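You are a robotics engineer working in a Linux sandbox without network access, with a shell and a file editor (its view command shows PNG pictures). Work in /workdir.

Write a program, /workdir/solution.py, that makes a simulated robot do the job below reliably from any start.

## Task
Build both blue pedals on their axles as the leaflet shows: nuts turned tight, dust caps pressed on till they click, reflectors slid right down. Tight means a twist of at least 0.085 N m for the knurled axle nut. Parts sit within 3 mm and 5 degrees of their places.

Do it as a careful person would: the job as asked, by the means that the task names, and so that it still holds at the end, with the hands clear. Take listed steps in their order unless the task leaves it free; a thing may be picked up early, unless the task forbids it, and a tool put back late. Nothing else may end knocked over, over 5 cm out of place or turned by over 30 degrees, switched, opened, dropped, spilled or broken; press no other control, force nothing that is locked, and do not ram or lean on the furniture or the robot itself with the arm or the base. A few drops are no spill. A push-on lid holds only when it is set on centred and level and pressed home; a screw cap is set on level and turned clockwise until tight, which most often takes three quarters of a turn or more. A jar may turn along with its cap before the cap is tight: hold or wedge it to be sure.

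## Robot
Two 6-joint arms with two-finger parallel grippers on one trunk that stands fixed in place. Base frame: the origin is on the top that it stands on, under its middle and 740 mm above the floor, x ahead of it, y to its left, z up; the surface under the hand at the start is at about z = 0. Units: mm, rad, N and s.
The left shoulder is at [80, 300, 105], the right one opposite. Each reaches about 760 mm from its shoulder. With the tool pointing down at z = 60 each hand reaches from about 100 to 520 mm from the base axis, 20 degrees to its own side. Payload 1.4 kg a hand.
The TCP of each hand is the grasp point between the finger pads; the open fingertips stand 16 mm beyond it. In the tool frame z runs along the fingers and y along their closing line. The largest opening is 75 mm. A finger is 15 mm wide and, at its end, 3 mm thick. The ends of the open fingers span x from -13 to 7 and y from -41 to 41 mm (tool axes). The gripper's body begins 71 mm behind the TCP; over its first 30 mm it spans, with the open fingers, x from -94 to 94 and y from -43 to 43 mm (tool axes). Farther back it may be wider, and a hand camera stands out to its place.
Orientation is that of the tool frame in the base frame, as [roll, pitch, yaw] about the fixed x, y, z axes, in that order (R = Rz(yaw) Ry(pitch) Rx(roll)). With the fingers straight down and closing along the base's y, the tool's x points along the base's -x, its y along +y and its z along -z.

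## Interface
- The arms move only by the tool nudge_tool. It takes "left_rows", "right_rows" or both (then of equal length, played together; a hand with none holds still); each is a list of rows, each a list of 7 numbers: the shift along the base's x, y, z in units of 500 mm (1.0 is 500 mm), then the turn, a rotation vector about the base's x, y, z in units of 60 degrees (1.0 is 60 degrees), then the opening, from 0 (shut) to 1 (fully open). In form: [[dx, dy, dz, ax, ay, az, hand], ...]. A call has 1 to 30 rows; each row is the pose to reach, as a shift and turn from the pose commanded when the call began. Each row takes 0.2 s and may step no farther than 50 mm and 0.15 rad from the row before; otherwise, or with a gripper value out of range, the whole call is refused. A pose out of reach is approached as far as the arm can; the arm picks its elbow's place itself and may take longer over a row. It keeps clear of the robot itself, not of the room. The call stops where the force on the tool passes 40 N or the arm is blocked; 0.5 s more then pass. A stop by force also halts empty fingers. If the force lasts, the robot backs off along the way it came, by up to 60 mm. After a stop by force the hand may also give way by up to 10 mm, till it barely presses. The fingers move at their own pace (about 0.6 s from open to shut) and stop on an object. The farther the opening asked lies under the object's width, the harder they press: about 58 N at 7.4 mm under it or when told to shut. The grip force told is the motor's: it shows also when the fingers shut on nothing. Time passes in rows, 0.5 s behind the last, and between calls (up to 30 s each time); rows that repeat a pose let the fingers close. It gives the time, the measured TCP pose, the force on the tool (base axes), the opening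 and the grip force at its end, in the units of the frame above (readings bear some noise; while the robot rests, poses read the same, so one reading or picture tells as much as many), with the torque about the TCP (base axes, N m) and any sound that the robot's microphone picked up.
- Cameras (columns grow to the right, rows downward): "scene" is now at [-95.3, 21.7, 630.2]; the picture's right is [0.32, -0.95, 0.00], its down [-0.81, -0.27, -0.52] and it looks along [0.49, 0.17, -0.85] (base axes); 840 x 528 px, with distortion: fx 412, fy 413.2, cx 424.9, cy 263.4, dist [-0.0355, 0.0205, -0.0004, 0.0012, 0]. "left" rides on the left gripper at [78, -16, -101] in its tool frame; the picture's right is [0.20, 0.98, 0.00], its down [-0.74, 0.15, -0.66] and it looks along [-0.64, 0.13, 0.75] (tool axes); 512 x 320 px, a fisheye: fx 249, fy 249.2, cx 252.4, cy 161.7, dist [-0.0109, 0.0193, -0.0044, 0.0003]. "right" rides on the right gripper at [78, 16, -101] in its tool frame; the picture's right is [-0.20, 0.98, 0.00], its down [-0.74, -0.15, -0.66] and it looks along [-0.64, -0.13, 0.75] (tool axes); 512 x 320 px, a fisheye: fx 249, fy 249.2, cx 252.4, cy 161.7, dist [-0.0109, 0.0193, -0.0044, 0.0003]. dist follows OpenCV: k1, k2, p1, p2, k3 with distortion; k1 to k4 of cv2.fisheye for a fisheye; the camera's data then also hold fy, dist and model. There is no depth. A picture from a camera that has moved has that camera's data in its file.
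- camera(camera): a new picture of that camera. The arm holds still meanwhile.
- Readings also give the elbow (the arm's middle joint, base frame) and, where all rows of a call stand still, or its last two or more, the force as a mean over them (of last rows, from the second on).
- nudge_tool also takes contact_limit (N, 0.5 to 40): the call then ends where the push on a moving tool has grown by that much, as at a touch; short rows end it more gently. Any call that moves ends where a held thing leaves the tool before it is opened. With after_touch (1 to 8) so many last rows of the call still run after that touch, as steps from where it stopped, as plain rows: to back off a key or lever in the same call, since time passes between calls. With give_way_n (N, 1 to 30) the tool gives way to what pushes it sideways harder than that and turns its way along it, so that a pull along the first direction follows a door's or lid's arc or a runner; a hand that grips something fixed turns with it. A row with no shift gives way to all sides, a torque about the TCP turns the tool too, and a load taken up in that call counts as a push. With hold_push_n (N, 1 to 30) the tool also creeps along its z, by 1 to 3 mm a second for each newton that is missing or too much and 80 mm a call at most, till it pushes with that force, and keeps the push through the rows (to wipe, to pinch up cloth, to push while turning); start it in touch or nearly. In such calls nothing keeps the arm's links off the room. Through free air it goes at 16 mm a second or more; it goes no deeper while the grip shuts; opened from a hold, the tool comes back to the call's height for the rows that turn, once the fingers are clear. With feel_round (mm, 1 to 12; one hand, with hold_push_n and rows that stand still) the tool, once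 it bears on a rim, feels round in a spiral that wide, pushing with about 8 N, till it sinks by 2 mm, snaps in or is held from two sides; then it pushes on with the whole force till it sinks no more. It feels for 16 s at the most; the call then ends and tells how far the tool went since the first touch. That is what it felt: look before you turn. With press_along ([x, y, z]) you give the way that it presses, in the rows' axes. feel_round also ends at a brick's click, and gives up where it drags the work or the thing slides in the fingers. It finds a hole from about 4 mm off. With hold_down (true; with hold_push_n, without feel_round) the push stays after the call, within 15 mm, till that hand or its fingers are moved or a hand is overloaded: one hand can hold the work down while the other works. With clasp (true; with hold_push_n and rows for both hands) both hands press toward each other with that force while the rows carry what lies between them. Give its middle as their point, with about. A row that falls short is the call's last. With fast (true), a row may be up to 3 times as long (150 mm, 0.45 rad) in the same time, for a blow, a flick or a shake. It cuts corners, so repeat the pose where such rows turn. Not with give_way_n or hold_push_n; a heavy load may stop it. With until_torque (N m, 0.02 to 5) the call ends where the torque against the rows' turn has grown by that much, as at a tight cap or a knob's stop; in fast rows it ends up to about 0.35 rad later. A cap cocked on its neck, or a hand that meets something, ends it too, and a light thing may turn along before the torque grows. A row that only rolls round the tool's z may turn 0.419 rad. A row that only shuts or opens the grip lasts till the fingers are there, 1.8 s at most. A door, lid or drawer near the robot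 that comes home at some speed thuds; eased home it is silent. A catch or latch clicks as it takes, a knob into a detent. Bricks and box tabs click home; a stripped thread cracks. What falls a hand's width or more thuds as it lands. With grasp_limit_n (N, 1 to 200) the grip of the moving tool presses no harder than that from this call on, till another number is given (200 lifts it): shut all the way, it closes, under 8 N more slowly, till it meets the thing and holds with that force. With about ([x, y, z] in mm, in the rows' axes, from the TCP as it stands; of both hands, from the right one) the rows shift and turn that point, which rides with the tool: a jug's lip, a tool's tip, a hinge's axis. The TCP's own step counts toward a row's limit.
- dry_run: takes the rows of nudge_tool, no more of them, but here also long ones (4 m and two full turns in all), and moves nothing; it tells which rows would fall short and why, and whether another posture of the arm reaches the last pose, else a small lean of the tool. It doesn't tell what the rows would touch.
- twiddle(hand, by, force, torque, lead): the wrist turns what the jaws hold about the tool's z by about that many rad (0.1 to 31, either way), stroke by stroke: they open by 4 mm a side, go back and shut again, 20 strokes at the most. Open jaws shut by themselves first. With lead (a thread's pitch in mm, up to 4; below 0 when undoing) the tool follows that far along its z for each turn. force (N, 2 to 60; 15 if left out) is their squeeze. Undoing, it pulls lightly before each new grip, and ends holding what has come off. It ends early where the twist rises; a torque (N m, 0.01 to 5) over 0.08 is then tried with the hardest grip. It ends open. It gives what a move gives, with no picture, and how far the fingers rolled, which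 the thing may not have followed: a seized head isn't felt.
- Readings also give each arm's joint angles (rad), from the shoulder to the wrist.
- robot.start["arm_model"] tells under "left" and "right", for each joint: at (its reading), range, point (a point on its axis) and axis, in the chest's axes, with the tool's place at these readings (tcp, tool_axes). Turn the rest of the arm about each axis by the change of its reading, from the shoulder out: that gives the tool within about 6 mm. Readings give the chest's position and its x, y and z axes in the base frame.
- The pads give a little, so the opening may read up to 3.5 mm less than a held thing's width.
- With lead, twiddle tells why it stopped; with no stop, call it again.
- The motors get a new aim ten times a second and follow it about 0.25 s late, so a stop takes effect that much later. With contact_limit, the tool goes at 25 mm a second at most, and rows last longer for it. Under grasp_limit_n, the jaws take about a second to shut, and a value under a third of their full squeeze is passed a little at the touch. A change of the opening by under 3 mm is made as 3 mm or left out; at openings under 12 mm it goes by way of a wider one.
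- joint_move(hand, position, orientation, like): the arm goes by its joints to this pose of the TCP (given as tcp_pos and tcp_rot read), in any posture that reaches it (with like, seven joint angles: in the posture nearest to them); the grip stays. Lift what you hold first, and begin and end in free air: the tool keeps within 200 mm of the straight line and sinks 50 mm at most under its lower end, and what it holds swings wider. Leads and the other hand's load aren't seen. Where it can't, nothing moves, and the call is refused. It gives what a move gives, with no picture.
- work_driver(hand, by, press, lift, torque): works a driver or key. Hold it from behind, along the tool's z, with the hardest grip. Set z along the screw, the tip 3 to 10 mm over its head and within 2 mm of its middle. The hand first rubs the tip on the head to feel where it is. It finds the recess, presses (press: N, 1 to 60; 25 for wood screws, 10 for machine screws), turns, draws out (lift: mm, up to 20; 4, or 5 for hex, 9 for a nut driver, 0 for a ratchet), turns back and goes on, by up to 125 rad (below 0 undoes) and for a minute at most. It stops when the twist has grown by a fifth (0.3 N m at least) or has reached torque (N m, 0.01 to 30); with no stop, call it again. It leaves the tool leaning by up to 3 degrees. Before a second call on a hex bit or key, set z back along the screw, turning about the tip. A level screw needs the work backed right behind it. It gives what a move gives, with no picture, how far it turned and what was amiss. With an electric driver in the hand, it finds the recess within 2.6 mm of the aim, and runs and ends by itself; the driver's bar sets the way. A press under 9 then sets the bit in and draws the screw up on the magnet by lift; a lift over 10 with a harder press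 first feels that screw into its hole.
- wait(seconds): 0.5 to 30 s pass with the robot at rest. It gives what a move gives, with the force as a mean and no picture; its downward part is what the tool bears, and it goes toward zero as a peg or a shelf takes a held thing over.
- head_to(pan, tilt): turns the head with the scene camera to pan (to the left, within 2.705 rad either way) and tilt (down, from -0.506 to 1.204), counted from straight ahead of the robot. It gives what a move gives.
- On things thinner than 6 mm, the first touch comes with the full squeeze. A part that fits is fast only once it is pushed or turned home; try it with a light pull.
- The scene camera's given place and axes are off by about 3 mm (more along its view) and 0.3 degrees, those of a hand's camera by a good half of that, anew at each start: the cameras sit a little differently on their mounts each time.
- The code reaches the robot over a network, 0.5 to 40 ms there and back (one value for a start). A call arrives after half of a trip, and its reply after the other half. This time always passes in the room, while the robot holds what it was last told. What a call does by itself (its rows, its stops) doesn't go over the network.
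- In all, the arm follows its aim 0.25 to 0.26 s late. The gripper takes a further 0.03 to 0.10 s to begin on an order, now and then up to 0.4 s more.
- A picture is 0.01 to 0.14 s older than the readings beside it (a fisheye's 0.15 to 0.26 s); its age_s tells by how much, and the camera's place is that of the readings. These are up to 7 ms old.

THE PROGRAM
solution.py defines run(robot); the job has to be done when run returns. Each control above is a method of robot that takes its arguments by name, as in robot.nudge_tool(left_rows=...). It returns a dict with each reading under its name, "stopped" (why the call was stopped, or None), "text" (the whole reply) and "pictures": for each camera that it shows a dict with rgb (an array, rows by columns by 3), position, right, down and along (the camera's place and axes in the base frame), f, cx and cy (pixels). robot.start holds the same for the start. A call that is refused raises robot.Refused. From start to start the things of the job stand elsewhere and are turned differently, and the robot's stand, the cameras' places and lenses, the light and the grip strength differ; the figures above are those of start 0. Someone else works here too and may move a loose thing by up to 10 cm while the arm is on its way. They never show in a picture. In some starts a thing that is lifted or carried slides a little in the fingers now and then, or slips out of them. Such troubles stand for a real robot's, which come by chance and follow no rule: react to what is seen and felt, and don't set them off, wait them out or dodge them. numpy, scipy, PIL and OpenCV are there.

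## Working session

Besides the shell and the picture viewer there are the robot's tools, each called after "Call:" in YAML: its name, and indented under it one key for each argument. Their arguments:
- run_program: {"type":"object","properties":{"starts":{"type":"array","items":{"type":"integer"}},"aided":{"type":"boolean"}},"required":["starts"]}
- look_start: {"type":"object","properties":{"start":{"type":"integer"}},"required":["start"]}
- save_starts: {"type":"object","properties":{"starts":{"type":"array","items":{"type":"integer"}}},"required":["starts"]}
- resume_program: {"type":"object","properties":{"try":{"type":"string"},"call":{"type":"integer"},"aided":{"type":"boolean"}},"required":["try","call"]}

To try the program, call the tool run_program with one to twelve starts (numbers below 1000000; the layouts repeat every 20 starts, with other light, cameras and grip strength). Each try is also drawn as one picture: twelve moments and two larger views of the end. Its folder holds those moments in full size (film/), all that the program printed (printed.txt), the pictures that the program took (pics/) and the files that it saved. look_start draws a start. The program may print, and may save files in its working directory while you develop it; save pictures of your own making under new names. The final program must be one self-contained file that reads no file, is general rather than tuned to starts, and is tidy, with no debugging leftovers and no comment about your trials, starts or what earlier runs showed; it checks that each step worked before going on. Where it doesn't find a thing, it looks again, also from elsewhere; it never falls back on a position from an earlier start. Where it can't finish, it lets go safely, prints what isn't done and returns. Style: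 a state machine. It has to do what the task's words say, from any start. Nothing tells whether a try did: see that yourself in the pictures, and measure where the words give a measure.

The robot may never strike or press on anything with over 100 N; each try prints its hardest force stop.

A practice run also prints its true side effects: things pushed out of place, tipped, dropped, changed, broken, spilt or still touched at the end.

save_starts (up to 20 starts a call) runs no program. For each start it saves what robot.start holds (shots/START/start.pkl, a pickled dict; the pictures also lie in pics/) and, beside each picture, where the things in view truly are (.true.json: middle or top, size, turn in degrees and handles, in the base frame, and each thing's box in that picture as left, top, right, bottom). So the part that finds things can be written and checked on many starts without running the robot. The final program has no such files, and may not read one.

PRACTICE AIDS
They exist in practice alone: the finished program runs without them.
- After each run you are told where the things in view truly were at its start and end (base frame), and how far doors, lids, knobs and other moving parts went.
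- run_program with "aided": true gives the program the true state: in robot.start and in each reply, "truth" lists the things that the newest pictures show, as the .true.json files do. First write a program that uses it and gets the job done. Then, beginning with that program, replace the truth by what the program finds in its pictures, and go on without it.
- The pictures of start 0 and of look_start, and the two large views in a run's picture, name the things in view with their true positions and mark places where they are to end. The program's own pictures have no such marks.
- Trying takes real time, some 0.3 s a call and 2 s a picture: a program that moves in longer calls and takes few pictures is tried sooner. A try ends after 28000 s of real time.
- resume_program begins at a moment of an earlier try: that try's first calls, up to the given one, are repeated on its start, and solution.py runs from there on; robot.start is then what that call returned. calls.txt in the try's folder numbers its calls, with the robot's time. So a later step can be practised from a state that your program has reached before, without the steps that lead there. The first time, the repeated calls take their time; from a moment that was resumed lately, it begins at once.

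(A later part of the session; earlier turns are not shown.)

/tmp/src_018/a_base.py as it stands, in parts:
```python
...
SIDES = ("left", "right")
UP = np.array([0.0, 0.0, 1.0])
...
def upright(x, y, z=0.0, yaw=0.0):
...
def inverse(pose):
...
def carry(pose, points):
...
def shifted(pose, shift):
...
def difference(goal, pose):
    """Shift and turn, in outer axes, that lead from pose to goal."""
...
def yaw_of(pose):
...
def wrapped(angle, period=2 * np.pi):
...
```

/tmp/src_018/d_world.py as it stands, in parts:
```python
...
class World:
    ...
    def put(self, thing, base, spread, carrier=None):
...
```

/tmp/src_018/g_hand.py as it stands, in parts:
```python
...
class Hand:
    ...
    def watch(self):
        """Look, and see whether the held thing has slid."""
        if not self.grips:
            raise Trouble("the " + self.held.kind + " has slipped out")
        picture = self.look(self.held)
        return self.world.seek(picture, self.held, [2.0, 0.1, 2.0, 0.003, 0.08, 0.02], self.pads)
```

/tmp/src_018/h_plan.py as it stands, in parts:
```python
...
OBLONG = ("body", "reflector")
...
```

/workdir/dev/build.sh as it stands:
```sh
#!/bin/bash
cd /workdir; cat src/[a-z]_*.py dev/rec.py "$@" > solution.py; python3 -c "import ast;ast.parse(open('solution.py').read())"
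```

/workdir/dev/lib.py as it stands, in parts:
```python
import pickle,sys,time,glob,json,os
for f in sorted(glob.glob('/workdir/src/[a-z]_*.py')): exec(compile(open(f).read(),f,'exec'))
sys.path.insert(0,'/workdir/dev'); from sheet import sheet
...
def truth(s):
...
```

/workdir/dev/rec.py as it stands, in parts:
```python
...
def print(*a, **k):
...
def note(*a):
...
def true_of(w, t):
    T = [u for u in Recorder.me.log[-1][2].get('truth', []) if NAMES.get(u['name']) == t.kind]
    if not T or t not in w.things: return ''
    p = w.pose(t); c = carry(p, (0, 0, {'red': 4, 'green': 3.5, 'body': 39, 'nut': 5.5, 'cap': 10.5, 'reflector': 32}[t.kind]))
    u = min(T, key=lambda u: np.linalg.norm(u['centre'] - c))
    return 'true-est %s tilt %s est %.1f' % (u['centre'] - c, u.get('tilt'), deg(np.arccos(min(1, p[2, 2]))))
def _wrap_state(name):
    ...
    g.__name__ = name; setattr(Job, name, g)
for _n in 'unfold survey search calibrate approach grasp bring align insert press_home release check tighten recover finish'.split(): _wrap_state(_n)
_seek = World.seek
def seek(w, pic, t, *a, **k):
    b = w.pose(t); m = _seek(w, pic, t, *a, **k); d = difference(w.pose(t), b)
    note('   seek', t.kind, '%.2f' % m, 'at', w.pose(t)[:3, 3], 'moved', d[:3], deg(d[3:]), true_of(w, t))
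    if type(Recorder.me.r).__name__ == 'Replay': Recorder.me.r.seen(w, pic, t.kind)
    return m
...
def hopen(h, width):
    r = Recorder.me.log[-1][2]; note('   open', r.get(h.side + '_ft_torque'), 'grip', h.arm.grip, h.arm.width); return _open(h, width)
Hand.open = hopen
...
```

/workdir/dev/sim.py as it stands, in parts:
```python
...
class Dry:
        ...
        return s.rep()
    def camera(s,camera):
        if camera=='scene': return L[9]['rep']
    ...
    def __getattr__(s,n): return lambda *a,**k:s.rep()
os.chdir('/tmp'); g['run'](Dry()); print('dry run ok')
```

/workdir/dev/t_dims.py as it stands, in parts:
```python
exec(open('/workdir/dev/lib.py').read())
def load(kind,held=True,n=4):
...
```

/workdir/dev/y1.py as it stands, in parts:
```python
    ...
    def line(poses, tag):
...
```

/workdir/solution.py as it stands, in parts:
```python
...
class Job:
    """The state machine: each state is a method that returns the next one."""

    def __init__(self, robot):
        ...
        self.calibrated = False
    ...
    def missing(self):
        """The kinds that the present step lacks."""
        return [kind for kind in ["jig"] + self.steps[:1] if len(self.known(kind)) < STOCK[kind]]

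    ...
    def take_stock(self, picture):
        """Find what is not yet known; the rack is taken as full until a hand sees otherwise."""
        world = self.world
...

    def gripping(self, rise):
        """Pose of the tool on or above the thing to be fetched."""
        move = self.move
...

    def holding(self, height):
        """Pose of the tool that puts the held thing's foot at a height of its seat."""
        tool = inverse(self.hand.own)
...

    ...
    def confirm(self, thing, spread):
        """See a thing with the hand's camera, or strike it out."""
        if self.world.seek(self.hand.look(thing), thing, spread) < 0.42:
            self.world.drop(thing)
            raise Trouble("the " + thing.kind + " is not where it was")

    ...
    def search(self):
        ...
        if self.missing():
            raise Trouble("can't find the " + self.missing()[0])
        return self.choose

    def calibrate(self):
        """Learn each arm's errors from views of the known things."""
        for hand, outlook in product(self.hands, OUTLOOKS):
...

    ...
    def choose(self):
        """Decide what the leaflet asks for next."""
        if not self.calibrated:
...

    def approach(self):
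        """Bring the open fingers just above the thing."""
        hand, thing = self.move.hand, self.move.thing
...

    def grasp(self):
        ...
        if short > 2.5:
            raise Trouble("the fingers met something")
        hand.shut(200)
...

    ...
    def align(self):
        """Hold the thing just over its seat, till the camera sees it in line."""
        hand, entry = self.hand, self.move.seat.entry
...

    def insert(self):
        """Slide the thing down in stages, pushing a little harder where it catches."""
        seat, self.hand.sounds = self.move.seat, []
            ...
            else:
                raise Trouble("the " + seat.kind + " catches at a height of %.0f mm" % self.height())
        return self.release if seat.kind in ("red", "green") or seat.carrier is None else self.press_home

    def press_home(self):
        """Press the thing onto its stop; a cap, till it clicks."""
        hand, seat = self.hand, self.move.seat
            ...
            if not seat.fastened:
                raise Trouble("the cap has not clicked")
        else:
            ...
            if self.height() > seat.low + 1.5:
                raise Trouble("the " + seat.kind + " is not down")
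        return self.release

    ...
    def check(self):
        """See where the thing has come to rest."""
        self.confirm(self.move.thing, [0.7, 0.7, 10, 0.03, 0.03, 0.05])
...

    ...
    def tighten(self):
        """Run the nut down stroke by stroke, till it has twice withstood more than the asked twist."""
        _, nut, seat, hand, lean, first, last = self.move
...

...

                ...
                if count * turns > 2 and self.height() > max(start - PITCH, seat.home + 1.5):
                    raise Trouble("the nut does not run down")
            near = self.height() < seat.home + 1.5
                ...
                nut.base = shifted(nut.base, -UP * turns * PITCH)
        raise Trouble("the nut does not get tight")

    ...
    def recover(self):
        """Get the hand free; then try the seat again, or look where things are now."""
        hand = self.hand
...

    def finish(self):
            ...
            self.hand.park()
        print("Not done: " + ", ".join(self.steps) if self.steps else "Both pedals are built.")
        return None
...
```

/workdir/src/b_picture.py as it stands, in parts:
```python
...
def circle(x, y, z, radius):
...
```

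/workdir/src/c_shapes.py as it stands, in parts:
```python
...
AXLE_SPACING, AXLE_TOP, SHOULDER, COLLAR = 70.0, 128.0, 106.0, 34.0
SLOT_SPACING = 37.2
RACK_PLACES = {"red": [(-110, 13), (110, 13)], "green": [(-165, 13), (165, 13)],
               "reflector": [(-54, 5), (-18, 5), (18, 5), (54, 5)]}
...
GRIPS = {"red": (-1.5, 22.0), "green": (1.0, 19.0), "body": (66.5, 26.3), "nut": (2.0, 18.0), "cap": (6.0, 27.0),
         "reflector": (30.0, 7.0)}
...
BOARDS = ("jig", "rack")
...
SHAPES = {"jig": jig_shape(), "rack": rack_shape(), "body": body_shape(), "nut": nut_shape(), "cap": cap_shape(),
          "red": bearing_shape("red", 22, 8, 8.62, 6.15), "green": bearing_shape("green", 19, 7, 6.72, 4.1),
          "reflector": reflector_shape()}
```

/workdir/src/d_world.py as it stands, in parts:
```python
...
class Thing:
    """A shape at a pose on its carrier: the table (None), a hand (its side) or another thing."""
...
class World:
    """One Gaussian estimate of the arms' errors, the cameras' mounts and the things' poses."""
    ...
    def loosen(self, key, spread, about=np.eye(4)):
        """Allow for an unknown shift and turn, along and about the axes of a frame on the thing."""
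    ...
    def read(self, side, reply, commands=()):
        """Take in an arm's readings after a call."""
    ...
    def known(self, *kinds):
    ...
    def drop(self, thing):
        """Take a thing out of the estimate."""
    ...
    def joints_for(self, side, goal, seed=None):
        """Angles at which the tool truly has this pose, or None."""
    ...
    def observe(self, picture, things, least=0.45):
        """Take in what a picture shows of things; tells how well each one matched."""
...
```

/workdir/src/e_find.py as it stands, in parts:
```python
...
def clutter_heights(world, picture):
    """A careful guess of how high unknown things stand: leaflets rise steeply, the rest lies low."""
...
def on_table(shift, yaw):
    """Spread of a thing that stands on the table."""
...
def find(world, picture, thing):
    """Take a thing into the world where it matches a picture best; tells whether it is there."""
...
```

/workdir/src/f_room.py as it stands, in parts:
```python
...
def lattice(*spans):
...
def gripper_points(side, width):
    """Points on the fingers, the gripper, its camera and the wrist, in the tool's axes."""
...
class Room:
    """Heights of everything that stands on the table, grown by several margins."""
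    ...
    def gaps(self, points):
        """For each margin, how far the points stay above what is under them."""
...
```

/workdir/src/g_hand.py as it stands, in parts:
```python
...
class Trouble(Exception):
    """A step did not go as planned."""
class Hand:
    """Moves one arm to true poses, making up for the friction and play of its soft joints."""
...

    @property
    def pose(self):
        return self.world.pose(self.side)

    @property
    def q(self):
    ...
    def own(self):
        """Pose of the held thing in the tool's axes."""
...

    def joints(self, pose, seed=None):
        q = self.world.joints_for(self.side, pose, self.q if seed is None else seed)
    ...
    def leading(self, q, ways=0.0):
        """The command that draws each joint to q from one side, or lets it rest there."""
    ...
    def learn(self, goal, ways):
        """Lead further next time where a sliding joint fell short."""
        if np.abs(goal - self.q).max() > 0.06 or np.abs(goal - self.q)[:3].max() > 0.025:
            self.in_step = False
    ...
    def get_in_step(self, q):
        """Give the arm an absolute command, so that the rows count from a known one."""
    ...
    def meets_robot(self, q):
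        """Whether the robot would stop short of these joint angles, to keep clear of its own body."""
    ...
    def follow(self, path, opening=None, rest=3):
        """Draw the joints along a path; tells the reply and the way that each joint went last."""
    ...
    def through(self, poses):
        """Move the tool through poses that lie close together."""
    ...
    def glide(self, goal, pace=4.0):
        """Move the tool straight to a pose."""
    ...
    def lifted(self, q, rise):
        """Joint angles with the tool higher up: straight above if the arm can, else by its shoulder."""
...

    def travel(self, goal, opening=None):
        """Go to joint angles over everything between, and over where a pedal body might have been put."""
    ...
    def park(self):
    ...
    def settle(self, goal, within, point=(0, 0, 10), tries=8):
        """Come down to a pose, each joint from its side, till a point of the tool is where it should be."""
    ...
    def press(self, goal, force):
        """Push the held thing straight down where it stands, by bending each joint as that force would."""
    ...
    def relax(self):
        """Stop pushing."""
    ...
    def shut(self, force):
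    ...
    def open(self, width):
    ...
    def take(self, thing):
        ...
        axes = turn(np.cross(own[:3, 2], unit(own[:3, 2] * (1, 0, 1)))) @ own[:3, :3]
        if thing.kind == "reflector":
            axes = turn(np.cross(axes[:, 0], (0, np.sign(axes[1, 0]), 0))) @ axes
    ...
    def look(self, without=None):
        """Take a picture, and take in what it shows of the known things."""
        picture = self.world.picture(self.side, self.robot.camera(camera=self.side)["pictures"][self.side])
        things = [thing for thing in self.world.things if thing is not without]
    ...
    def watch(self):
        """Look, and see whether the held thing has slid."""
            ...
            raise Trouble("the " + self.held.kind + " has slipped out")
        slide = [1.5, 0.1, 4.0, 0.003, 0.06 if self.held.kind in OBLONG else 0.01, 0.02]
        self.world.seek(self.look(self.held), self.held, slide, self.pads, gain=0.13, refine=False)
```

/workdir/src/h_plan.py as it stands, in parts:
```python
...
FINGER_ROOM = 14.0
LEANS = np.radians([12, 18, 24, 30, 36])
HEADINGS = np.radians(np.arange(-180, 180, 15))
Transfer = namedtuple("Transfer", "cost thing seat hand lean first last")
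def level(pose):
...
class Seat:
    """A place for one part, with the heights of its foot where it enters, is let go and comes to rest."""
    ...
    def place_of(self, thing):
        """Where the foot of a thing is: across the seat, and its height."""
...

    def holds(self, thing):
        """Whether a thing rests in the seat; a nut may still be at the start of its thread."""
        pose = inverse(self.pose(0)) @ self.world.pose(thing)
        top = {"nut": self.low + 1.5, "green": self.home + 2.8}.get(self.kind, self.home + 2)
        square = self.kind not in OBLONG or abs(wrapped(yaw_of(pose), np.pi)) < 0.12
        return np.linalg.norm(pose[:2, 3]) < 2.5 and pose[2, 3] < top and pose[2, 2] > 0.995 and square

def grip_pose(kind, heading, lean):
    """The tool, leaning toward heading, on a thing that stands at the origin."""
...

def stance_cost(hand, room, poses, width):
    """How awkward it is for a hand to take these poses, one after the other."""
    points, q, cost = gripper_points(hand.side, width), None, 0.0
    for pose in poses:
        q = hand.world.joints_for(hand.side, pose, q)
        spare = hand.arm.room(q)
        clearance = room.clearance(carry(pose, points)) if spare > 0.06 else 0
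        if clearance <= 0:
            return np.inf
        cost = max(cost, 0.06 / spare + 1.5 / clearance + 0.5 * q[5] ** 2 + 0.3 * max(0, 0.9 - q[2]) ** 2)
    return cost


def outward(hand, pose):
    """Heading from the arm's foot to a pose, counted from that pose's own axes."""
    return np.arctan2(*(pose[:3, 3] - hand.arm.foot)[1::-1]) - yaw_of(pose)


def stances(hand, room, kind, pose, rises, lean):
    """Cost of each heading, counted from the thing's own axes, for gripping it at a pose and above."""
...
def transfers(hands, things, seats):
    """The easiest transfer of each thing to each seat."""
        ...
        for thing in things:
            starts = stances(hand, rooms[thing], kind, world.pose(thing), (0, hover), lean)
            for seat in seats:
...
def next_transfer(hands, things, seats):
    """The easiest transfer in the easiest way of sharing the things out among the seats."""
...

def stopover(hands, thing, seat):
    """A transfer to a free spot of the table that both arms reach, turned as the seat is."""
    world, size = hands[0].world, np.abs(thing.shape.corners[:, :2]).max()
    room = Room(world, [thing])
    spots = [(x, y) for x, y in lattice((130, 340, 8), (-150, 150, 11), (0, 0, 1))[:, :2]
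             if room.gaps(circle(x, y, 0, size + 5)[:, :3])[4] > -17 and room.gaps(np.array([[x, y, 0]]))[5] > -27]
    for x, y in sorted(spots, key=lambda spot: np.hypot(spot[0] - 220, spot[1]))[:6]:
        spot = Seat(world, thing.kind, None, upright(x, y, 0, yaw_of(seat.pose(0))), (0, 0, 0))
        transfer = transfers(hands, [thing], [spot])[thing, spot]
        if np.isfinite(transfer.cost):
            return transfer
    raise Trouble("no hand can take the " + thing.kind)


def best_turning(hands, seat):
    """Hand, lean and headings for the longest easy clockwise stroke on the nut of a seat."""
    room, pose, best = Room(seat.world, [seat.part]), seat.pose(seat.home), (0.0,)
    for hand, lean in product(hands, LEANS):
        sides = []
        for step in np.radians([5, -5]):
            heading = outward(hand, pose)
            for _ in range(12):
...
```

```bash
cd /workdir && python3 - <<'EOF'
def sub(f,a,b,n=1):
    s=open('src/'+f).read(); assert s.count(a)>=1,(f,a); assert n!=1 or s.count(a)==1,(f,a,s.count(a)); open('src/'+f,'w').write(s.replace(a,b))
sub('g_hand.py','[:3].max() > 0.025','[:3].max() > 0.035')
s=open('src/g_hand.py').read(); i=s.index('        slide = [1.5')
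open('src/g_hand.py','w').write(s[:i]+'''        picture = self.look(self.held)
        for shift, pitch in ((1.5, 0.06), (4.0, 0.2)) if self.held.kind in OBLONG else ((1.5, 0.01),):
            if self.world.seek(picture, self.held, [shift, 0.1, shift + 2.5, 0.003, pitch, 0.02], self.pads, 0.13, False):
                break
''')
sub('h_plan.py','''        top = {"nut": self.low + 1.5, "green": self.home + 2.8}.get(self.kind, self.home + 2)
''','''        top = {"nut": self.low + 1.3, "green": self.home + 2.8}.get(self.kind, self.home + 2)
''')
sub('h_plan.py','''    def holds(self''','''    def vacant(self):
        return all(np.linalg.norm(self.place_of(thing)[:2]) > 8 or thing.carrier in SIDES
                   for thing in self.world.known(self.kind))

    def holds(self''')
sub('h_plan.py','''def grip_pose(''','''def rack_seats(world, kind):
    return [Seat(world, kind, rack, upright(x, 0), (24, z, z))
            for rack in world.known("rack") for x, z in RACK_PLACES.get(kind, [])]


def spots(world, thing, yaw):
    """Where a thing can be set down: a reflector in the rack, the rest on the table where both arms reach."""
    if thing.kind == "reflector":
        return [seat for seat in rack_seats(world, thing.kind) if seat.vacant()]
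    room, size = Room(world, [thing]), np.abs(thing.shape.corners[:, :2]).max()
    places = [(x, y) for x, y in lattice((130, 340, 8), (-150, 150, 11), (0, 0, 1))[:, :2]
              if room.gaps(circle(x, y, 0, size + 5)[:, :3])[4] > -17 and room.gaps(np.array([[x, y, 0]]))[5] > -27]
    places.sort(key=lambda place: np.hypot(place[0] - 220, place[1]))
    return [Seat(world, thing.kind, None, upright(x, y, 0, yaw), (0, 0, 0)) for x, y in places[:12]]


def footing(world, thing):
    """The level pose of a thing, raised as far as it takes to keep the fingertips off what it stands on."""
    return shifted(level(world.pose(thing)), UP * max(0.0, 2 - GRIPS[thing.kind][0]) * (thing.carrier is None))


def grip_pose(''')
s=open('src/h_plan.py').read(); i=s.index('def stance_cost'); j=s.index('def outward')
s=s[:i]+'''def stance_cost(hand, room, poses, width):
    """How awkward it is for a hand to take these poses, one after the other."""
    points, q, cost = gripper_points(hand.side, width), None, 0.0
    for pose in poses:
        q = hand.world.joints_for(hand.side, pose, q)
        spare, placed = hand.arm.room(q), carry(pose, points)
        clearance = room.clearance(placed) if spare > 0.06 else 0
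        from_robot = min(np.linalg.norm(placed[:, :2] - post, axis=1).min() for post in (hand.arm.foot[:2], (0, 0)))
        if clearance <= 0 or from_robot < 50 or from_robot < 110 and hand.meets_robot(q):
            return np.inf
        bumps = sum(np.exp(-np.square(difference(pose, bump) / ([30] * 3 + [0.3] * 3)).sum()) for bump in hand.bumps)
        cost = max(cost, 0.06 / spare + 1.5 / clearance + 0.5 * q[5] ** 2 + 0.3 * max(0, 0.9 - q[2]) ** 2
                   + max(0, 1 - from_robot / 110) + 3 * bumps)
    return cost


'''+s[j:]
s=s.replace('stances(hand, rooms[thing], kind, world.pose(thing), (0, hover), lean)','stances(hand, rooms[thing], kind, footing(world, thing), (0, hover), lean)')
i=s.index('def stopover'); j=s.index('def best_turning')
s=s[:i]+'''def stopover(hands, thing, seat):
    """A transfer to a spot from which a thing may be easier to bring to its seat."""
    for spot in spots(seat.world, thing, yaw_of(seat.pose(0))):
        transfer = transfers(hands, [thing], [spot])[thing, spot]
        if np.isfinite(transfer.cost):
            return transfer
    raise Trouble("no hand can take the " + thing.kind)


def best_view(hands, seat):
    """A hand, and a pose for it from which its camera sees into a seat."""
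    room, views = Room(seat.world), []
    pose = seat.pose(seat.entry + SHAPES[seat.kind].height - GRIPS[seat.kind][0] + 15)
    for hand, lean in product(hands, LEANS):
        costs = stances(hand, room, seat.kind, pose, (0,), lean)
        views.append((costs.min(), hand, pose @ grip_pose(seat.kind, HEADINGS[costs.argmin()], lean)))
    cost, hand, tool = min(views, key=lambda view: view[0])
    return (hand, tool) if np.isfinite(cost) else None


'''+s[j:]
open('src/h_plan.py','w').write(s)
EOF
cat > src/i_job.py <<'EOF'


# ---------------------------------------------------------------- the job

# In the leaflet's order; kind: heights of its foot where it meets its seat, is let go, and belongs
STEPS = {"red": (AXLE_TOP, 62, COLLAR), "body": (AXLE_TOP, 37, 37), "green": (AXLE_TOP, 114, 112.7),
         "nut": (AXLE_TOP, 125.8, 120), "cap": (131, 116.5, 115), "reflector": (101, 74, 49)}
STOCK = {"body": 2, "jig": 1, "rack": 1, "cap": 2, "nut": 2, "red": 2, "green": 2, "reflector": 4}
OUTLOOKS = ((-25, 290, 210, 15, -25), (-45, 340, 200, 15, 35), (-55, 300, 205, 12, -40))
FURTHER_OUTLOOKS = ((10, 280, 200, 15, 0), (0, 400, 190, 25, 0), (-35, 420, 190, 25, 0))
AIMS = (0.0, 0.0, 1.6, -1.6)
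PITCH = 1.0
TIGHT = 0.085
PATIENCE = 40


class Job:
    """The state machine: each state is a method that returns the next one."""

    def __init__(self, robot):
        self.robot, self.world = robot, World(robot.start)
        self.hands = [Hand(robot, self.world, side) for side in SIDES]
        self.hand, self.move = self.hands[0], None
        self.steps, self.seats = list(STEPS), {}
        self.calibrated = False
        self.tries = self.setbacks = 0

    def run(self):
        state = self.unfold
        while state and self.setbacks < PATIENCE + 8:
            try:
                state = state()
            except (Trouble, self.robot.Refused, np.linalg.LinAlgError) as trouble:
                print("%s: %s" % (state.__name__, trouble))
                self.setbacks += 1
                state = self.recover
        print("Not done: " + ", ".join(self.steps) if self.steps else "Both pedals are built.")

    # ---- helpers

    def loose(self, kind):
        seated = [seat.part for seat in self.seats.get(kind, [])]
        return [thing for thing in self.world.known(kind) if thing not in seated]

    def missing(self):
        """The kinds that the present step lacks."""
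        return [kind for kind in list(BOARDS) + self.steps[:1] if len(self.world.known(kind)) < STOCK[kind]]

    def seats_for(self, kind):
        if kind not in self.seats:
            carriers, spacing = self.world.known("jig"), AXLE_SPACING
            if kind == "reflector":
                carriers, spacing = [seat.part for seat in self.seats["body"]], SLOT_SPACING
            self.seats[kind] = [Seat(self.world, kind, carrier, upright(x, 0), STEPS[kind])
                                for carrier in carriers for x in (-spacing, spacing)]
        return self.seats[kind]

    def work_with(self, hand):
        for other in self.hands:
            if other is not hand:
                self.hand = other
                other.park()
        self.hand = hand

    def head_picture(self, pan):
        self.robot.head_to(pan=pan, tilt=1.0)
        self.robot.wait(seconds=0.5)
        return self.world.picture("scene", self.robot.camera(camera="scene")["pictures"]["scene"])

    def take_stock(self, picture):
        """Find what is not yet known; the rack is taken as full until a hand sees otherwise."""
        world = self.world
        for kind, count in STOCK.items():
            while len(world.known(kind)) < count and find(world, picture, thing := Thing(kind)):
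                for part, places in RACK_PLACES.items() if kind == "rack" else ():
                    for x, z in places:
                        world.put(Thing(part), upright(x, 0, z), [0.4, 0.4, 0.02, 1e-3, 1e-3, 0.02], thing)

    def gripping(self, rise):
        """Pose of the tool on or above the thing to be fetched."""
        move = self.move
        return shifted(footing(self.world, move.thing) @ grip_pose(move.thing.kind, move.first, move.lean), UP * rise)

    def holding(self, height):
        """Pose of the tool that puts the held thing's foot at a height of its seat."""
        tool, seat = inverse(self.hand.own), self.move.seat
        spin = self.move.last + np.pi / 2 - np.arctan2(tool[1, 1], tool[0, 1])
        if seat.kind in OBLONG:
            spin = np.round(spin / np.pi) * np.pi
        aim = AIMS[self.tries % len(AIMS)] * (height > seat.entry - 8)
        return seat.pose(height) @ upright(*carry(upright(0, 0, 0, self.move.last), (aim, 0, 0)), spin) @ tool

    def height(self):
        return self.world.pose(self.move.thing)[2, 3]

    def strike_out(self, thing):
        self.world.refuted.append((thing.kind, self.world.pose(thing)[:2, 3]))
        self.world.drop(thing)
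        for seat in self.seats.get(thing.kind, []):
            if seat.part is thing:
                seat.part = None

    def confirm(self, thing, spread):
        """See a thing with the hand's camera, or strike it out."""
        if not self.world.seek(self.hand.look(thing), thing, spread):
            self.strike_out(thing)
            raise Trouble("the " + thing.kind + " is not where it was")

    def assume(self, thing, seat, height):
        """Take a thing to sit in a seat at a height."""
        pose = seat.pose(height)
        yaw = wrapped(yaw_of(self.world.pose(thing)) - yaw_of(pose), np.pi) * (thing.carrier in SIDES)
        base = inverse(self.world.pose(seat.carrier)) @ pose @ upright(0, 0, 0, yaw)
        self.world.put(thing, base, [0.3, 0.3, 1.0, 0.005, 0.005, 0.03], seat.carrier)

    # ---- getting to know the room

    def unfold(self):
        for self.hand in self.hands:
            self.hand.get_in_step(self.hand.outlook(0, 330, 165, 12))
            self.hand.follow([self.hand.outlook(0, 290, 215, 18), self.hand.outlook(20, 270, 215, 18)])
        return self.survey

    def survey(self):
        """Look over the table from the head; what is not seen in its place is sought elsewhere."""
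        world = self.world
        for self.hand in self.hands:
            self.hand.park()
        picture = self.head_picture(0.0)
        world.observe(picture, world.things)
        unseen = [(thing, world.pose(thing)) for thing in world.things
                  if thing.carrier is None and not world.seek(picture, thing, on_table(3, 0.05))]
        for thing, _ in unseen:
            world.drop(thing)
        world.clutter = clutter_heights(world, picture)
        for thing, pose in unseen:
            if not find(world, picture, thing):
                world.put(thing, pose, on_table(1, 0.01))
        self.take_stock(picture)
        world.clutter = clutter_heights(world, picture)
        return self.search if self.missing() else self.choose

    def search(self):
        """Look again for what is missing: into its seats, and from other places."""
        for kind in set(self.missing()) & set(self.seats):
            for seat in self.seats[kind] + rack_seats(self.world, kind):
                if self.missing() and seat.vacant() and (view := best_view(self.hands, seat)):
                    self.look_into(seat, *view)
        for pan in (0.5, -0.5):
            if self.missing():
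                self.take_stock(self.head_picture(pan))
        for hand, outlook in product(self.hands, OUTLOOKS + FURTHER_OUTLOOKS):
            if self.missing():
                self.work_with(hand)
                hand.travel(hand.outlook(*outlook))
                self.take_stock(hand.look())
            if self.missing() and outlook is OUTLOOKS[-1]:
                self.take_stock(self.head_picture(0.5 if hand.side == "left" else -0.5))
        if self.missing():
            self.world.refuted.clear()
            self.setbacks += 4
            raise Trouble("can't find the " + self.missing()[0])
        return self.choose

    def look_into(self, seat, hand, view):
        self.work_with(hand)
        hand.travel(hand.joints(view, self.world.joints_for(hand.side, view)), 50)
        picture, thing = hand.look(), Thing(seat.kind)
        for height in np.arange(seat.home, seat.entry + 5, 6):
            self.assume(thing, seat, height)
            if self.world.seek(picture, thing, [0.7, 0.7, 2.5, 0.03, 0.03, 0.05]):
                return
        self.world.drop(thing)

    def calibrate(self):
        """Learn each arm's errors from views of the known things."""
        for hand, outlook in product(self.hands, OUTLOOKS):
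            self.work_with(hand)
            hand.travel(hand.outlook(*outlook))
            hand.look()
        self.calibrated = True
        return self.choose

    # ---- one part

    def choose(self):
        """Decide what the leaflet asks for next."""
        if not self.steps or self.setbacks >= PATIENCE:
            return self.finish
        if not self.calibrated:
            return self.calibrate
        kind = self.steps[0]
        seats = self.seats_for(kind)
        for seat in seats:
            if seat.part is None and (kind != "cap" or seat.fastened):
                seat.part = next((thing for thing in self.loose(kind) if seat.holds(thing)), None)
            if seat.part and not seat.fastened:
                self.move = Transfer(0, seat.part, seat, *best_turning(self.hands, seat))
                return self.tighten
        empty = [seat for seat in seats if seat.part is None]
        if not empty:
            self.steps.pop(0)
            return self.choose
        if not self.loose(kind):
            return self.survey
        self.move = next_transfer(self.hands, self.loose(kind), empty)
        if np.isinf(self.move.cost):
            self.setbacks += 1
            self.move = stopover(self.hands, self.move.thing, self.move.seat)
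        return self.approach

    def approach(self):
        """Bring the open fingers just above the thing."""
        hand, thing = self.move.hand, self.move.thing
        tips, width = GRIPS[thing.kind]
        self.work_with(hand)
        hand.travel(hand.joints(self.gripping(thing.shape.height - tips + 25),
                                self.world.joints_for(hand.side, self.gripping(0))), width + FINGER_ROOM)
        self.confirm(thing, on_table(3, 0.1))
        hand.settle(self.gripping(thing.shape.height - tips + 5), 0.7)
        self.confirm(thing, on_table(2, 0.05))
        return self.grasp

    def grasp(self):
        hand, thing = self.hand, self.move.thing
        for push in (0, 1):
            hand.glide(self.gripping(-push))
            short = hand.pose[2, 3] - self.gripping(0)[2, 3]
            if short < 1.0:
                break
        if short > 2.5:
            hand.bumps.append(self.gripping(0))
            raise Trouble("the fingers met something")
        hand.shut(200)
        hand.take(thing)
        if not hand.grips:
            raise Trouble("the fingers have not got the " + thing.kind)
        hand.rise(20)
        hand.watch()
        self.tries = 0
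        return self.bring

    def bring(self):
        hand, seat = self.hand, self.move.seat
        hand.travel(hand.joints(self.holding(seat.entry + 15), self.world.joints_for(hand.side, self.holding(seat.entry))))
        if seat.carrier in self.world.known("body"):
            self.world.loosen(seat.carrier, [0.1, 0.1, 0, 0, 0, 0.02])
        hand.watch()
        return self.align

    def align(self):
        """Hold the thing just over its seat, till the camera sees it in line."""
        hand, entry = self.hand, self.move.seat.entry
        for _ in range(4):
            foot = hand.own[:3, 3]
            hand.settle(self.holding(entry + 4), 0.4, foot)
            hand.watch()
            miss = self.world.pose(hand.held)[:3, 3] - (self.holding(entry + 4) @ hand.own)[:3, 3]
            if np.linalg.norm(miss[:2]) < 0.55:
                break
        return self.insert

    def insert(self):
        """Slide the thing down in stages, pushing a little harder where it catches."""
        seat, self.hand.sounds = self.move.seat, []
        first = max(seat.entry - 7, seat.low)
        for height in np.linspace(first, seat.low, int(np.ceil((first - seat.low) / 22)) + 1):
            for push in (0, 6) if height == first else (0, 8, 20, 40):
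                self.hand.glide(self.holding(height - push), 3)
                if self.height() < height + 3:
                    break
            else:
                raise Trouble("the " + seat.kind + " catches at a height of %.0f mm" % self.height())
        return self.press_home if seat.kind in ("body", "nut", "cap") and seat.carrier else self.release

    def press_home(self):
        """Press the thing onto its stop; a cap, till it clicks."""
        hand, seat = self.hand, self.move.seat
        for force in range(6, 43, 4) if seat.kind == "cap" else (4, 8):
            clicked = hand.heard_click
            hand.press(self.holding(self.height()), force)
            if clicked or np.linalg.norm(seat.place_of(hand.held)[:2]) > 3 + force / 8:
                break
        hand.relax()
        if seat.kind == "cap":
            seat.fastened = hand.heard_click
            if not seat.fastened:
                raise Trouble("the cap has not clicked")
        else:
            hand.watch()
            if self.height() > seat.low + 1.3:
                raise Trouble("the " + seat.kind + " is not down")
        return self.release

    def release(self):
        hand, thing, seat = self.hand, self.move.thing, self.move.seat
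        tips, width = GRIPS[thing.kind]
        rest = self.height() if self.height() > seat.low + 4 else seat.low if thing.kind == "nut" else seat.home
        rise = max(seat.entry + 13, rest + thing.shape.height + 20) - self.height() - tips
        self.assume(thing, seat, rest)
        hand.held = None
        hand.open(width + FINGER_ROOM)
        hand.rise(rise)
        self.tries = 0
        return self.check

    def check(self):
        """See where the thing has come to rest."""
        thing, seat = self.move.thing, self.move.seat
        self.confirm(thing, [0.7, 0.7, 2.5 + (seat.low - seat.home) / 4, 0.03, 0.03, 0.05])
        if thing.kind == "reflector" and self.height() > seat.home + 1.5 and self.tries < 3:
            self.tries += 1
            return self.tamp
        return self.choose

    def tamp(self):
        """Slide a reflector right down with the shut fingertips."""
        hand, (_, thing, seat, _, lean, _, heading) = self.hand, self.move
        tips, width = GRIPS[thing.kind]

        def tool(height):
            return seat.pose(height + thing.shape.height - tips) @ grip_pose(thing.kind, heading, lean)

        hand.open(0)
        hand.settle(tool(self.height() + 5), 0.7)
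        for push in (5, 14, 26, 42)[:self.tries + 1]:
            hand.glide(tool(seat.home - push), 3)
        self.assume(thing, seat, seat.home)
        hand.rise(22)
        hand.open(width + FINGER_ROOM)
        return self.check

    # ---- the nut

    def tighten(self):
        """Run the nut down stroke by stroke, till it has twice withstood more than the asked twist."""
        _, nut, seat, hand, lean, first, last = self.move
        world, width = self.world, GRIPS["nut"][1] + 10
        headings = np.linspace(first, last, int((first - last) / 0.09) + 2)
        turns = (first - last) / (2 * np.pi)

        def tool(heading, rise=0.0):
            return seat.pose(self.height() + rise) @ grip_pose("nut", heading, lean)

        def stroke(force=None):
            if force:
                hand.shut(force)
            twist = hand.through([tool(heading) for heading in headings[1:]])[hand.side + "_ft_torque"][2]
            hand.open(width)
            hand.through([tool(heading) for heading in headings[-2::-1]])
            return twist

        self.work_with(hand)
        hand.travel(hand.joints(tool(first, 22), world.joints_for(hand.side, tool(first))), width)
        self.confirm(nut, [0.3, 0.3, 2, 0, 0, 0])
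        hand.settle(tool(first, 13), 0.7)
        hand.glide(tool(first))
        idle, start, firm, at_home = np.mean([stroke() for _ in range(3)]), self.height(), 0, 0
        for count in range(int(((start - seat.home) / PITCH + 3) / turns)):
            if count % 3 == 0:
                world.loosen(nut, [0, 0, 0.5, 0, 0, 0])
                self.confirm(nut, [0.3, 0.3, 2, 0, 0, 0])
                if count * turns > 2 and self.height() > max(start - PITCH, seat.home + 1.5):
                    raise Trouble("the nut does not run down")
            near = self.height() < seat.home + 1.2
            at_home += self.height() < seat.home + 0.3
            firm = firm + 1 if stroke(min(40 + 2 * at_home, 60) if near else 25) - idle > TIGHT + 0.02 else 0
            if firm >= 2 and near:
                seat.fastened = True
                hand.rise(20)
                return self.choose
            if self.height() > seat.home + turns * PITCH and not firm:
                nut.base = shifted(nut.base, -UP * turns * PITCH)
        raise Trouble("the nut does not get tight")

    # ---- when something goes wrong, and the end

    def recover(self):
        """Get the hand free; then try the seat again, or look where things are now."""
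        hand = self.hand
        if hand.held and not hand.grips:
            self.strike_out(hand.held)
            hand.held = None
        if not hand.held:
            hand.open(min(hand.arm.width + FINGER_ROOM, 75) if hand.arm.grip > 5 else hand.arm.opening)
        elif np.linalg.norm(self.move.seat.place_of(hand.held)[:2]) < 3 and not hand.comes_loose():
            return self.release
        hand.rise(10)
        if not hand.in_step:
            hand.get_in_step(hand.leading(hand.lifted(hand.q, 10)))
        if not hand.held:
            return self.survey if self.setbacks < PATIENCE else self.finish
        self.tries += 1
        return self.bring if self.tries < len(AIMS) and self.setbacks < PATIENCE else self.set_down

    def set_down(self):
        """Take the held thing to a free spot, where it can be gripped anew."""
        move, room = self.move, Room(self.world)
        for spot in spots(self.world, move.thing, yaw_of(move.seat.pose(0))):
            costs = stances(self.hand, room, spot.kind, spot.pose(spot.entry), (15, max(spot.low - spot.entry, -60) + 4), move.lean)
            costs[(np.abs(wrapped(HEADINGS - move.last, np.pi)) > 1e-6) & (spot.kind in OBLONG)] = np.inf
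            if np.isfinite(costs.min()):
                self.move, self.tries = move._replace(seat=spot, last=HEADINGS[costs.argmin()]), 0
                break
        return self.bring

    def finish(self):
        """Take both hands clear."""
        for self.hand in self.hands:
            self.hand.park()
        return None


def run(robot):
    Job(robot).run()
EOF
python3 - <<'EOF'
def sub(f,a,b,n=1):
    s=open('/workdir/'+f).read(); assert s.count(a)>=1,(f,a); assert n!=1 or s.count(a)==1,(f,a,s.count(a)); open('/workdir/'+f,'w').write(s.replace(a,b))
sub('src/g_hand.py','''    def joints(self, pose''','''    @property
    def heard_click(self):
        return any("snap" in sound or "click" in sound for sound in self.sounds)

    def joints(self, pose''')
sub('src/g_hand.py','''    def travel(self''','''    def comes_loose(self):
        """Pull lightly; tells whether the held thing follows."""
        self.relax()
        before = self.pose[2, 3]
        self.follow([self.lifted(self.q, rise) for rise in (5, 10, 15, 20)])
        if self.pose[2, 3] > before + 7:
            return True
        self.relax()
        return False

    def travel(self''')
sub('dev/rec.py',"release check tighten recover finish'","release check tamp set_down tighten recover finish'")
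sub('dev/rec.py',"""    b = w.pose(t); m = _seek(w, pic, t, *a, **k); d = difference(w.pose(t), b)
    note('   seek', t.kind, '%.2f' % m,""","""    b = w.pose(t); FITS.clear(); m = _seek(w, pic, t, *a, **k); d = difference(w.pose(t), b)
    note('   seek', t.kind, 'seen' if m else 'UNSEEN', '/'.join('%.2f' % v for v in FITS),""")
sub('dev/rec.py',"_seek = World.seek\n","""_seek = World.seek; _fit = World.fit; FITS = []
def fit(w, *a):
    r = _fit(w, *a); FITS.extend(r[2][:1]); return r
World.fit = fit
_take = Hand.take
def take(h, t):
    b = h.world.pose(t); _take(h, t); note('   take', t.kind, '%.2f' % FITS[-1], 'at', h.world.pose(t)[:3, 3], 'moved', difference(h.world.pose(t), b)[:3], 'w', h.arm.width, h.arm.grip, true_of(h.world, t))
Hand.take = take
_learn = Hand.learn
def learn(h, goal, ways):
    if np.abs(goal - h.q).max() > 0.02: note('   short', (goal - h.q) * 1000, ways)
    _learn(h, goal, ways)
Hand.learn = learn
""")
sub('dev/rec.py',"    return 'true-est %s tilt %s est %.1f' % (u['centre'] - c, u.get('tilt'),","    return 'true-est %s z %s tilt %s est %.1f' % (u['centre'] - c, u.get('foot_top_z'), u.get('tilt'),")
sub('dev/sim.py',"    def camera(s","    def dry_run(s,**k): s.n=getattr(s,'nn',0); Dry.count+=1; return dict(text='')\n    count=0\n    def camera(s")
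sub('dev/sim.py',"s.n=getattr(s,'nn',0); ","")
sub('dev/sim.py',"print('dry run ok')","print('dry run ok, dry_run calls',Dry.count)")
EOF
cat > dev/t_find.py <<'EOF'
exec(open('/workdir/dev/lib.py').read())
for s in eval(sys.argv[1]):
    L=pickle.load(open(f'/workdir/data/s{s}/log.pkl','rb')); w=World(L[0]['rep']); T=truth(s)
    e=L[9]; pic=w.picture('scene',e['rep']['pictures']['scene']); out=[]; t0=time.time(); w.clutter=clutter_heights(w,pic)
    for kind in('body','body','jig','rack','cap','cap','nut','nut','cap','nut','red','green','reflector','body'):
        t=Thing(kind)
        if not find(w,pic,t): out.append(kind+' -'); continue
        if kind=='rack':
            for k,pl in RACK_PLACES.items():
                for x,z in pl: w.put(Thing(k),upright(x,0,z),[.4,.4,.02,1e-3,1e-3,.02],t)
        p=w.pose(t); m=w.fit(pic,[t])[2][0]
        tr=[np.array(u[1:3]) for u in T if u[0]==kind]
        if kind=='rack': tr=[np.mean([u[1:3] for u in T if u[0]=='green'],0)]
        if tr:
            d=min(np.linalg.norm(p[:2,3]-u) for u in tr); out.append('%s %.0f%s m%.2f'%(kind,d,' WRONG %s'%p[:3,3].round() if d>15 else '',m))
        else: out.append('%s m%.2f'%(kind,m))
    print(s,'%.1fs'%(time.time()-t0),' | '.join(out),flush=True)
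EOF
export OMP_NUM_THREADS=1 OPENBLAS_NUM_THREADS=1; (timeout 550 python3 dev/t_find.py "range(10)" > /tmp/a.txt 2>&1 & timeout 550 python3 dev/t_find.py "range(10,20)" > /tmp/b.txt 2>&1; wait); cat /tmp/a.txt /tmp/b.txt
```

```text
0 9.5s body 3 m0.77 | body 4 m0.83 | jig m0.68 | rack 3 m0.88 | cap 2 m0.94 | cap 3 m0.86 | nut 2 m0.89 | nut - | cap 334 WRONG [ 364. -445.   -0.] m0.57 | nut - | red - | green - | reflector 11 m0.53 | body 4 m0.83
1 8.6s body 4 m0.82 | body 5 m0.82 | jig m0.72 | rack 5 m0.87 | cap 5 m0.96 | cap 6 m0.90 | nut 5 m0.90 | nut 4 m0.83 | cap 6 m0.90 | nut - | red - | green - | reflector - | body 5 m0.82
2 11.9s body 3 m0.69 | body 1 m0.74 | jig m0.69 | rack 1 m0.85 | cap 1 m0.90 | cap 1 m0.94 | nut 1 m0.87 | nut 1 m0.68 | cap - | nut 115 WRONG [289. -92.  -0.] m0.53 | red - | green - | reflector 10 m0.55 | body 1 m0.73
3 9.6s body 4 m0.76 | body 4 m0.77 | jig m0.78 | rack 3 m0.89 | cap 4 m0.97 | cap 3 m0.84 | nut 3 m0.99 | nut 4 m0.55 | cap 290 WRONG [ 360. -452.    0.] m0.71 | nut - | red - | green - | reflector 14 m0.55 | body 3 m0.77
4 9.0s body 6 m0.81 | body 7 m0.81 | jig m0.73 | rack 6 m0.89 | cap 5 m0.88 | cap 7 m0.96 | nut 6 m0.95 | nut - | cap 5 m0.88 | nut - | red - | green - | reflector 13 m0.60 | body 6 m0.81
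5 8.8s body 2 m0.78 | body 2 m0.78 | jig m0.70 | rack 1 m0.88 | cap 2 m0.97 | cap 0 m0.88 | nut 1 m0.83 | nut - | cap 324 WRONG [ 365. -395.   -0.] m0.62 | nut - | red - | green - | reflector 12 m0.54 | body 2 m0.77
6 8.8s body 1 m0.82 | body 2 m0.82 | jig m0.75 | rack 2 m0.91 | cap 2 m0.97 | cap 2 m0.85 | nut 1 m0.98 | nut 1 m0.82 | cap - | nut 178 WRONG [ 474. -133.   -0.] m0.65 | red - | green - | reflector 12 m0.59 | body 1 m0.82
7 9.8s body 1 m0.78 | body 1 m0.78 | jig m0.65 | rack 2 m0.89 | cap 2 m0.97 | cap 1 m0.93 | nut 1 m0.87 | nut 8 m0.37 | cap 1 m0.93 | nut 4 m0.53 | red - | green - | reflector 10 m0.58 | body 2 m0.78
8 8.5s body 6 m0.85 | body 5 m0.85 | jig m0.75 | rack 4 m0.88 | cap 4 m0.97 | cap 5 m0.86 | nut 5 m0.98 | nut 4 m0.78 | cap - | nut - | red - | green - | reflector 8 m0.62 | body 4 m0.85
9 8.4s body 5 m0.73 | body 4 m0.70 | jig m0.69 | rack 3 m0.86 | cap 1 m0.92 | cap 3 m0.97 | nut 1 m0.87 | nut 3 m0.62 | cap 1 m0.92 | nut - | red - | green - | reflector 8 m0.57 | body 1 m0.69
10 10.1s body 5 m0.77 | body 7 m0.74 | jig m0.73 | rack 4 m0.90 | cap 6 m0.96 | cap 4 m0.88 | nut 5 m0.96 | nut - | cap 285 WRONG [ 370. -445.    0.] m0.70 | nut - | red - | green - | reflector 9 m0.57 | body 6 m0.74
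11 9.6s body 3 m0.79 | body 2 m0.79 | jig m0.73 | rack 2 m0.90 | cap 2 m0.94 | cap 2 m0.85 | nut 2 m0.99 | nut 2 m0.82 | cap - | nut 196 WRONG [ 452. -213.   -0.] m0.63 | red - | green - | reflector 7 m0.62 | body 2 m0.79
12 10.5s body 1 m0.70 | body 1 m0.64 | jig m0.75 | rack 1 m0.89 | cap 1 m0.95 | cap 1 m0.86 | nut 2 m0.94 | nut 1 m0.60 | cap 286 WRONG [ 364. -448.    0.] m0.65 | nut - | red - | green - | reflector - | body 1 m0.69
13 9.3s body 4 m0.77 | body 5 m0.67 | jig m0.74 | rack 2 m0.87 | cap 3 m0.98 | cap 3 m0.83 | nut 3 m0.96 | nut 3 m0.84 | cap - | nut - | red - | green - | reflector 10 m0.54 | body 4 m0.74
14 8.7s body 8 m0.71 | body 7 m0.71 | jig m0.73 | rack 5 m0.92 | cap 5 m0.98 | cap 6 m0.82 | nut 6 m0.99 | nut 6 m0.99 | cap - | nut - | red - | green - | reflector 8 m0.55 | body 6 m0.76
15 8.5s body 6 m0.78 | body 5 m0.78 | jig m0.67 | rack 4 m0.87 | cap 6 m0.94 | cap 3 m0.86 | nut 2 m0.86 | nut - | cap 282 WRONG [ 372. -451.    0.] m0.59 | nut - | red - | green - | reflector 9 m0.57 | body 5 m0.78
16 8.5s body 2 m0.76 | body 3 m0.80 | jig m0.71 | rack 3 m0.87 | cap 5 m0.97 | cap 1 m0.86 | nut 3 m0.95 | nut 4 m0.66 | cap 161 WRONG [ 441. -261.    0.] m0.93 | nut 204 WRONG [ 452. -243.   -0.] m0.63 | red - | green - | reflector 1 m0.53 | body 5 m0.79
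17 8.1s body 11 m0.68 | body 12 m0.68 | jig m0.69 | rack 10 m0.89 | cap 10 m0.94 | cap 12 m0.88 | nut 11 m0.89 | nut 10 m0.68 | cap 12 m0.88 | nut - | red - | green - | reflector - | body 11 m0.71
18 8.8s body 0 m0.81 | body 0 m0.67 | jig m0.73 | rack 1 m0.89 | cap 3 m0.96 | cap 2 m0.88 | nut 2 m0.86 | nut - | cap 2 m0.88 | nut - | red - | green - | reflector - | body 2 m0.77
19 9.5s body 2 m0.76 | body 3 m0.76 | jig m0.76 | rack 1 m0.89 | cap 2 m0.97 | cap 1 m0.86 | nut 1 m0.98 | nut 1 m0.98 | cap 243 WRONG [ 362. -449.    0.] m0.65 | nut - | red - | green - | reflector - | body 0 m0.75
```

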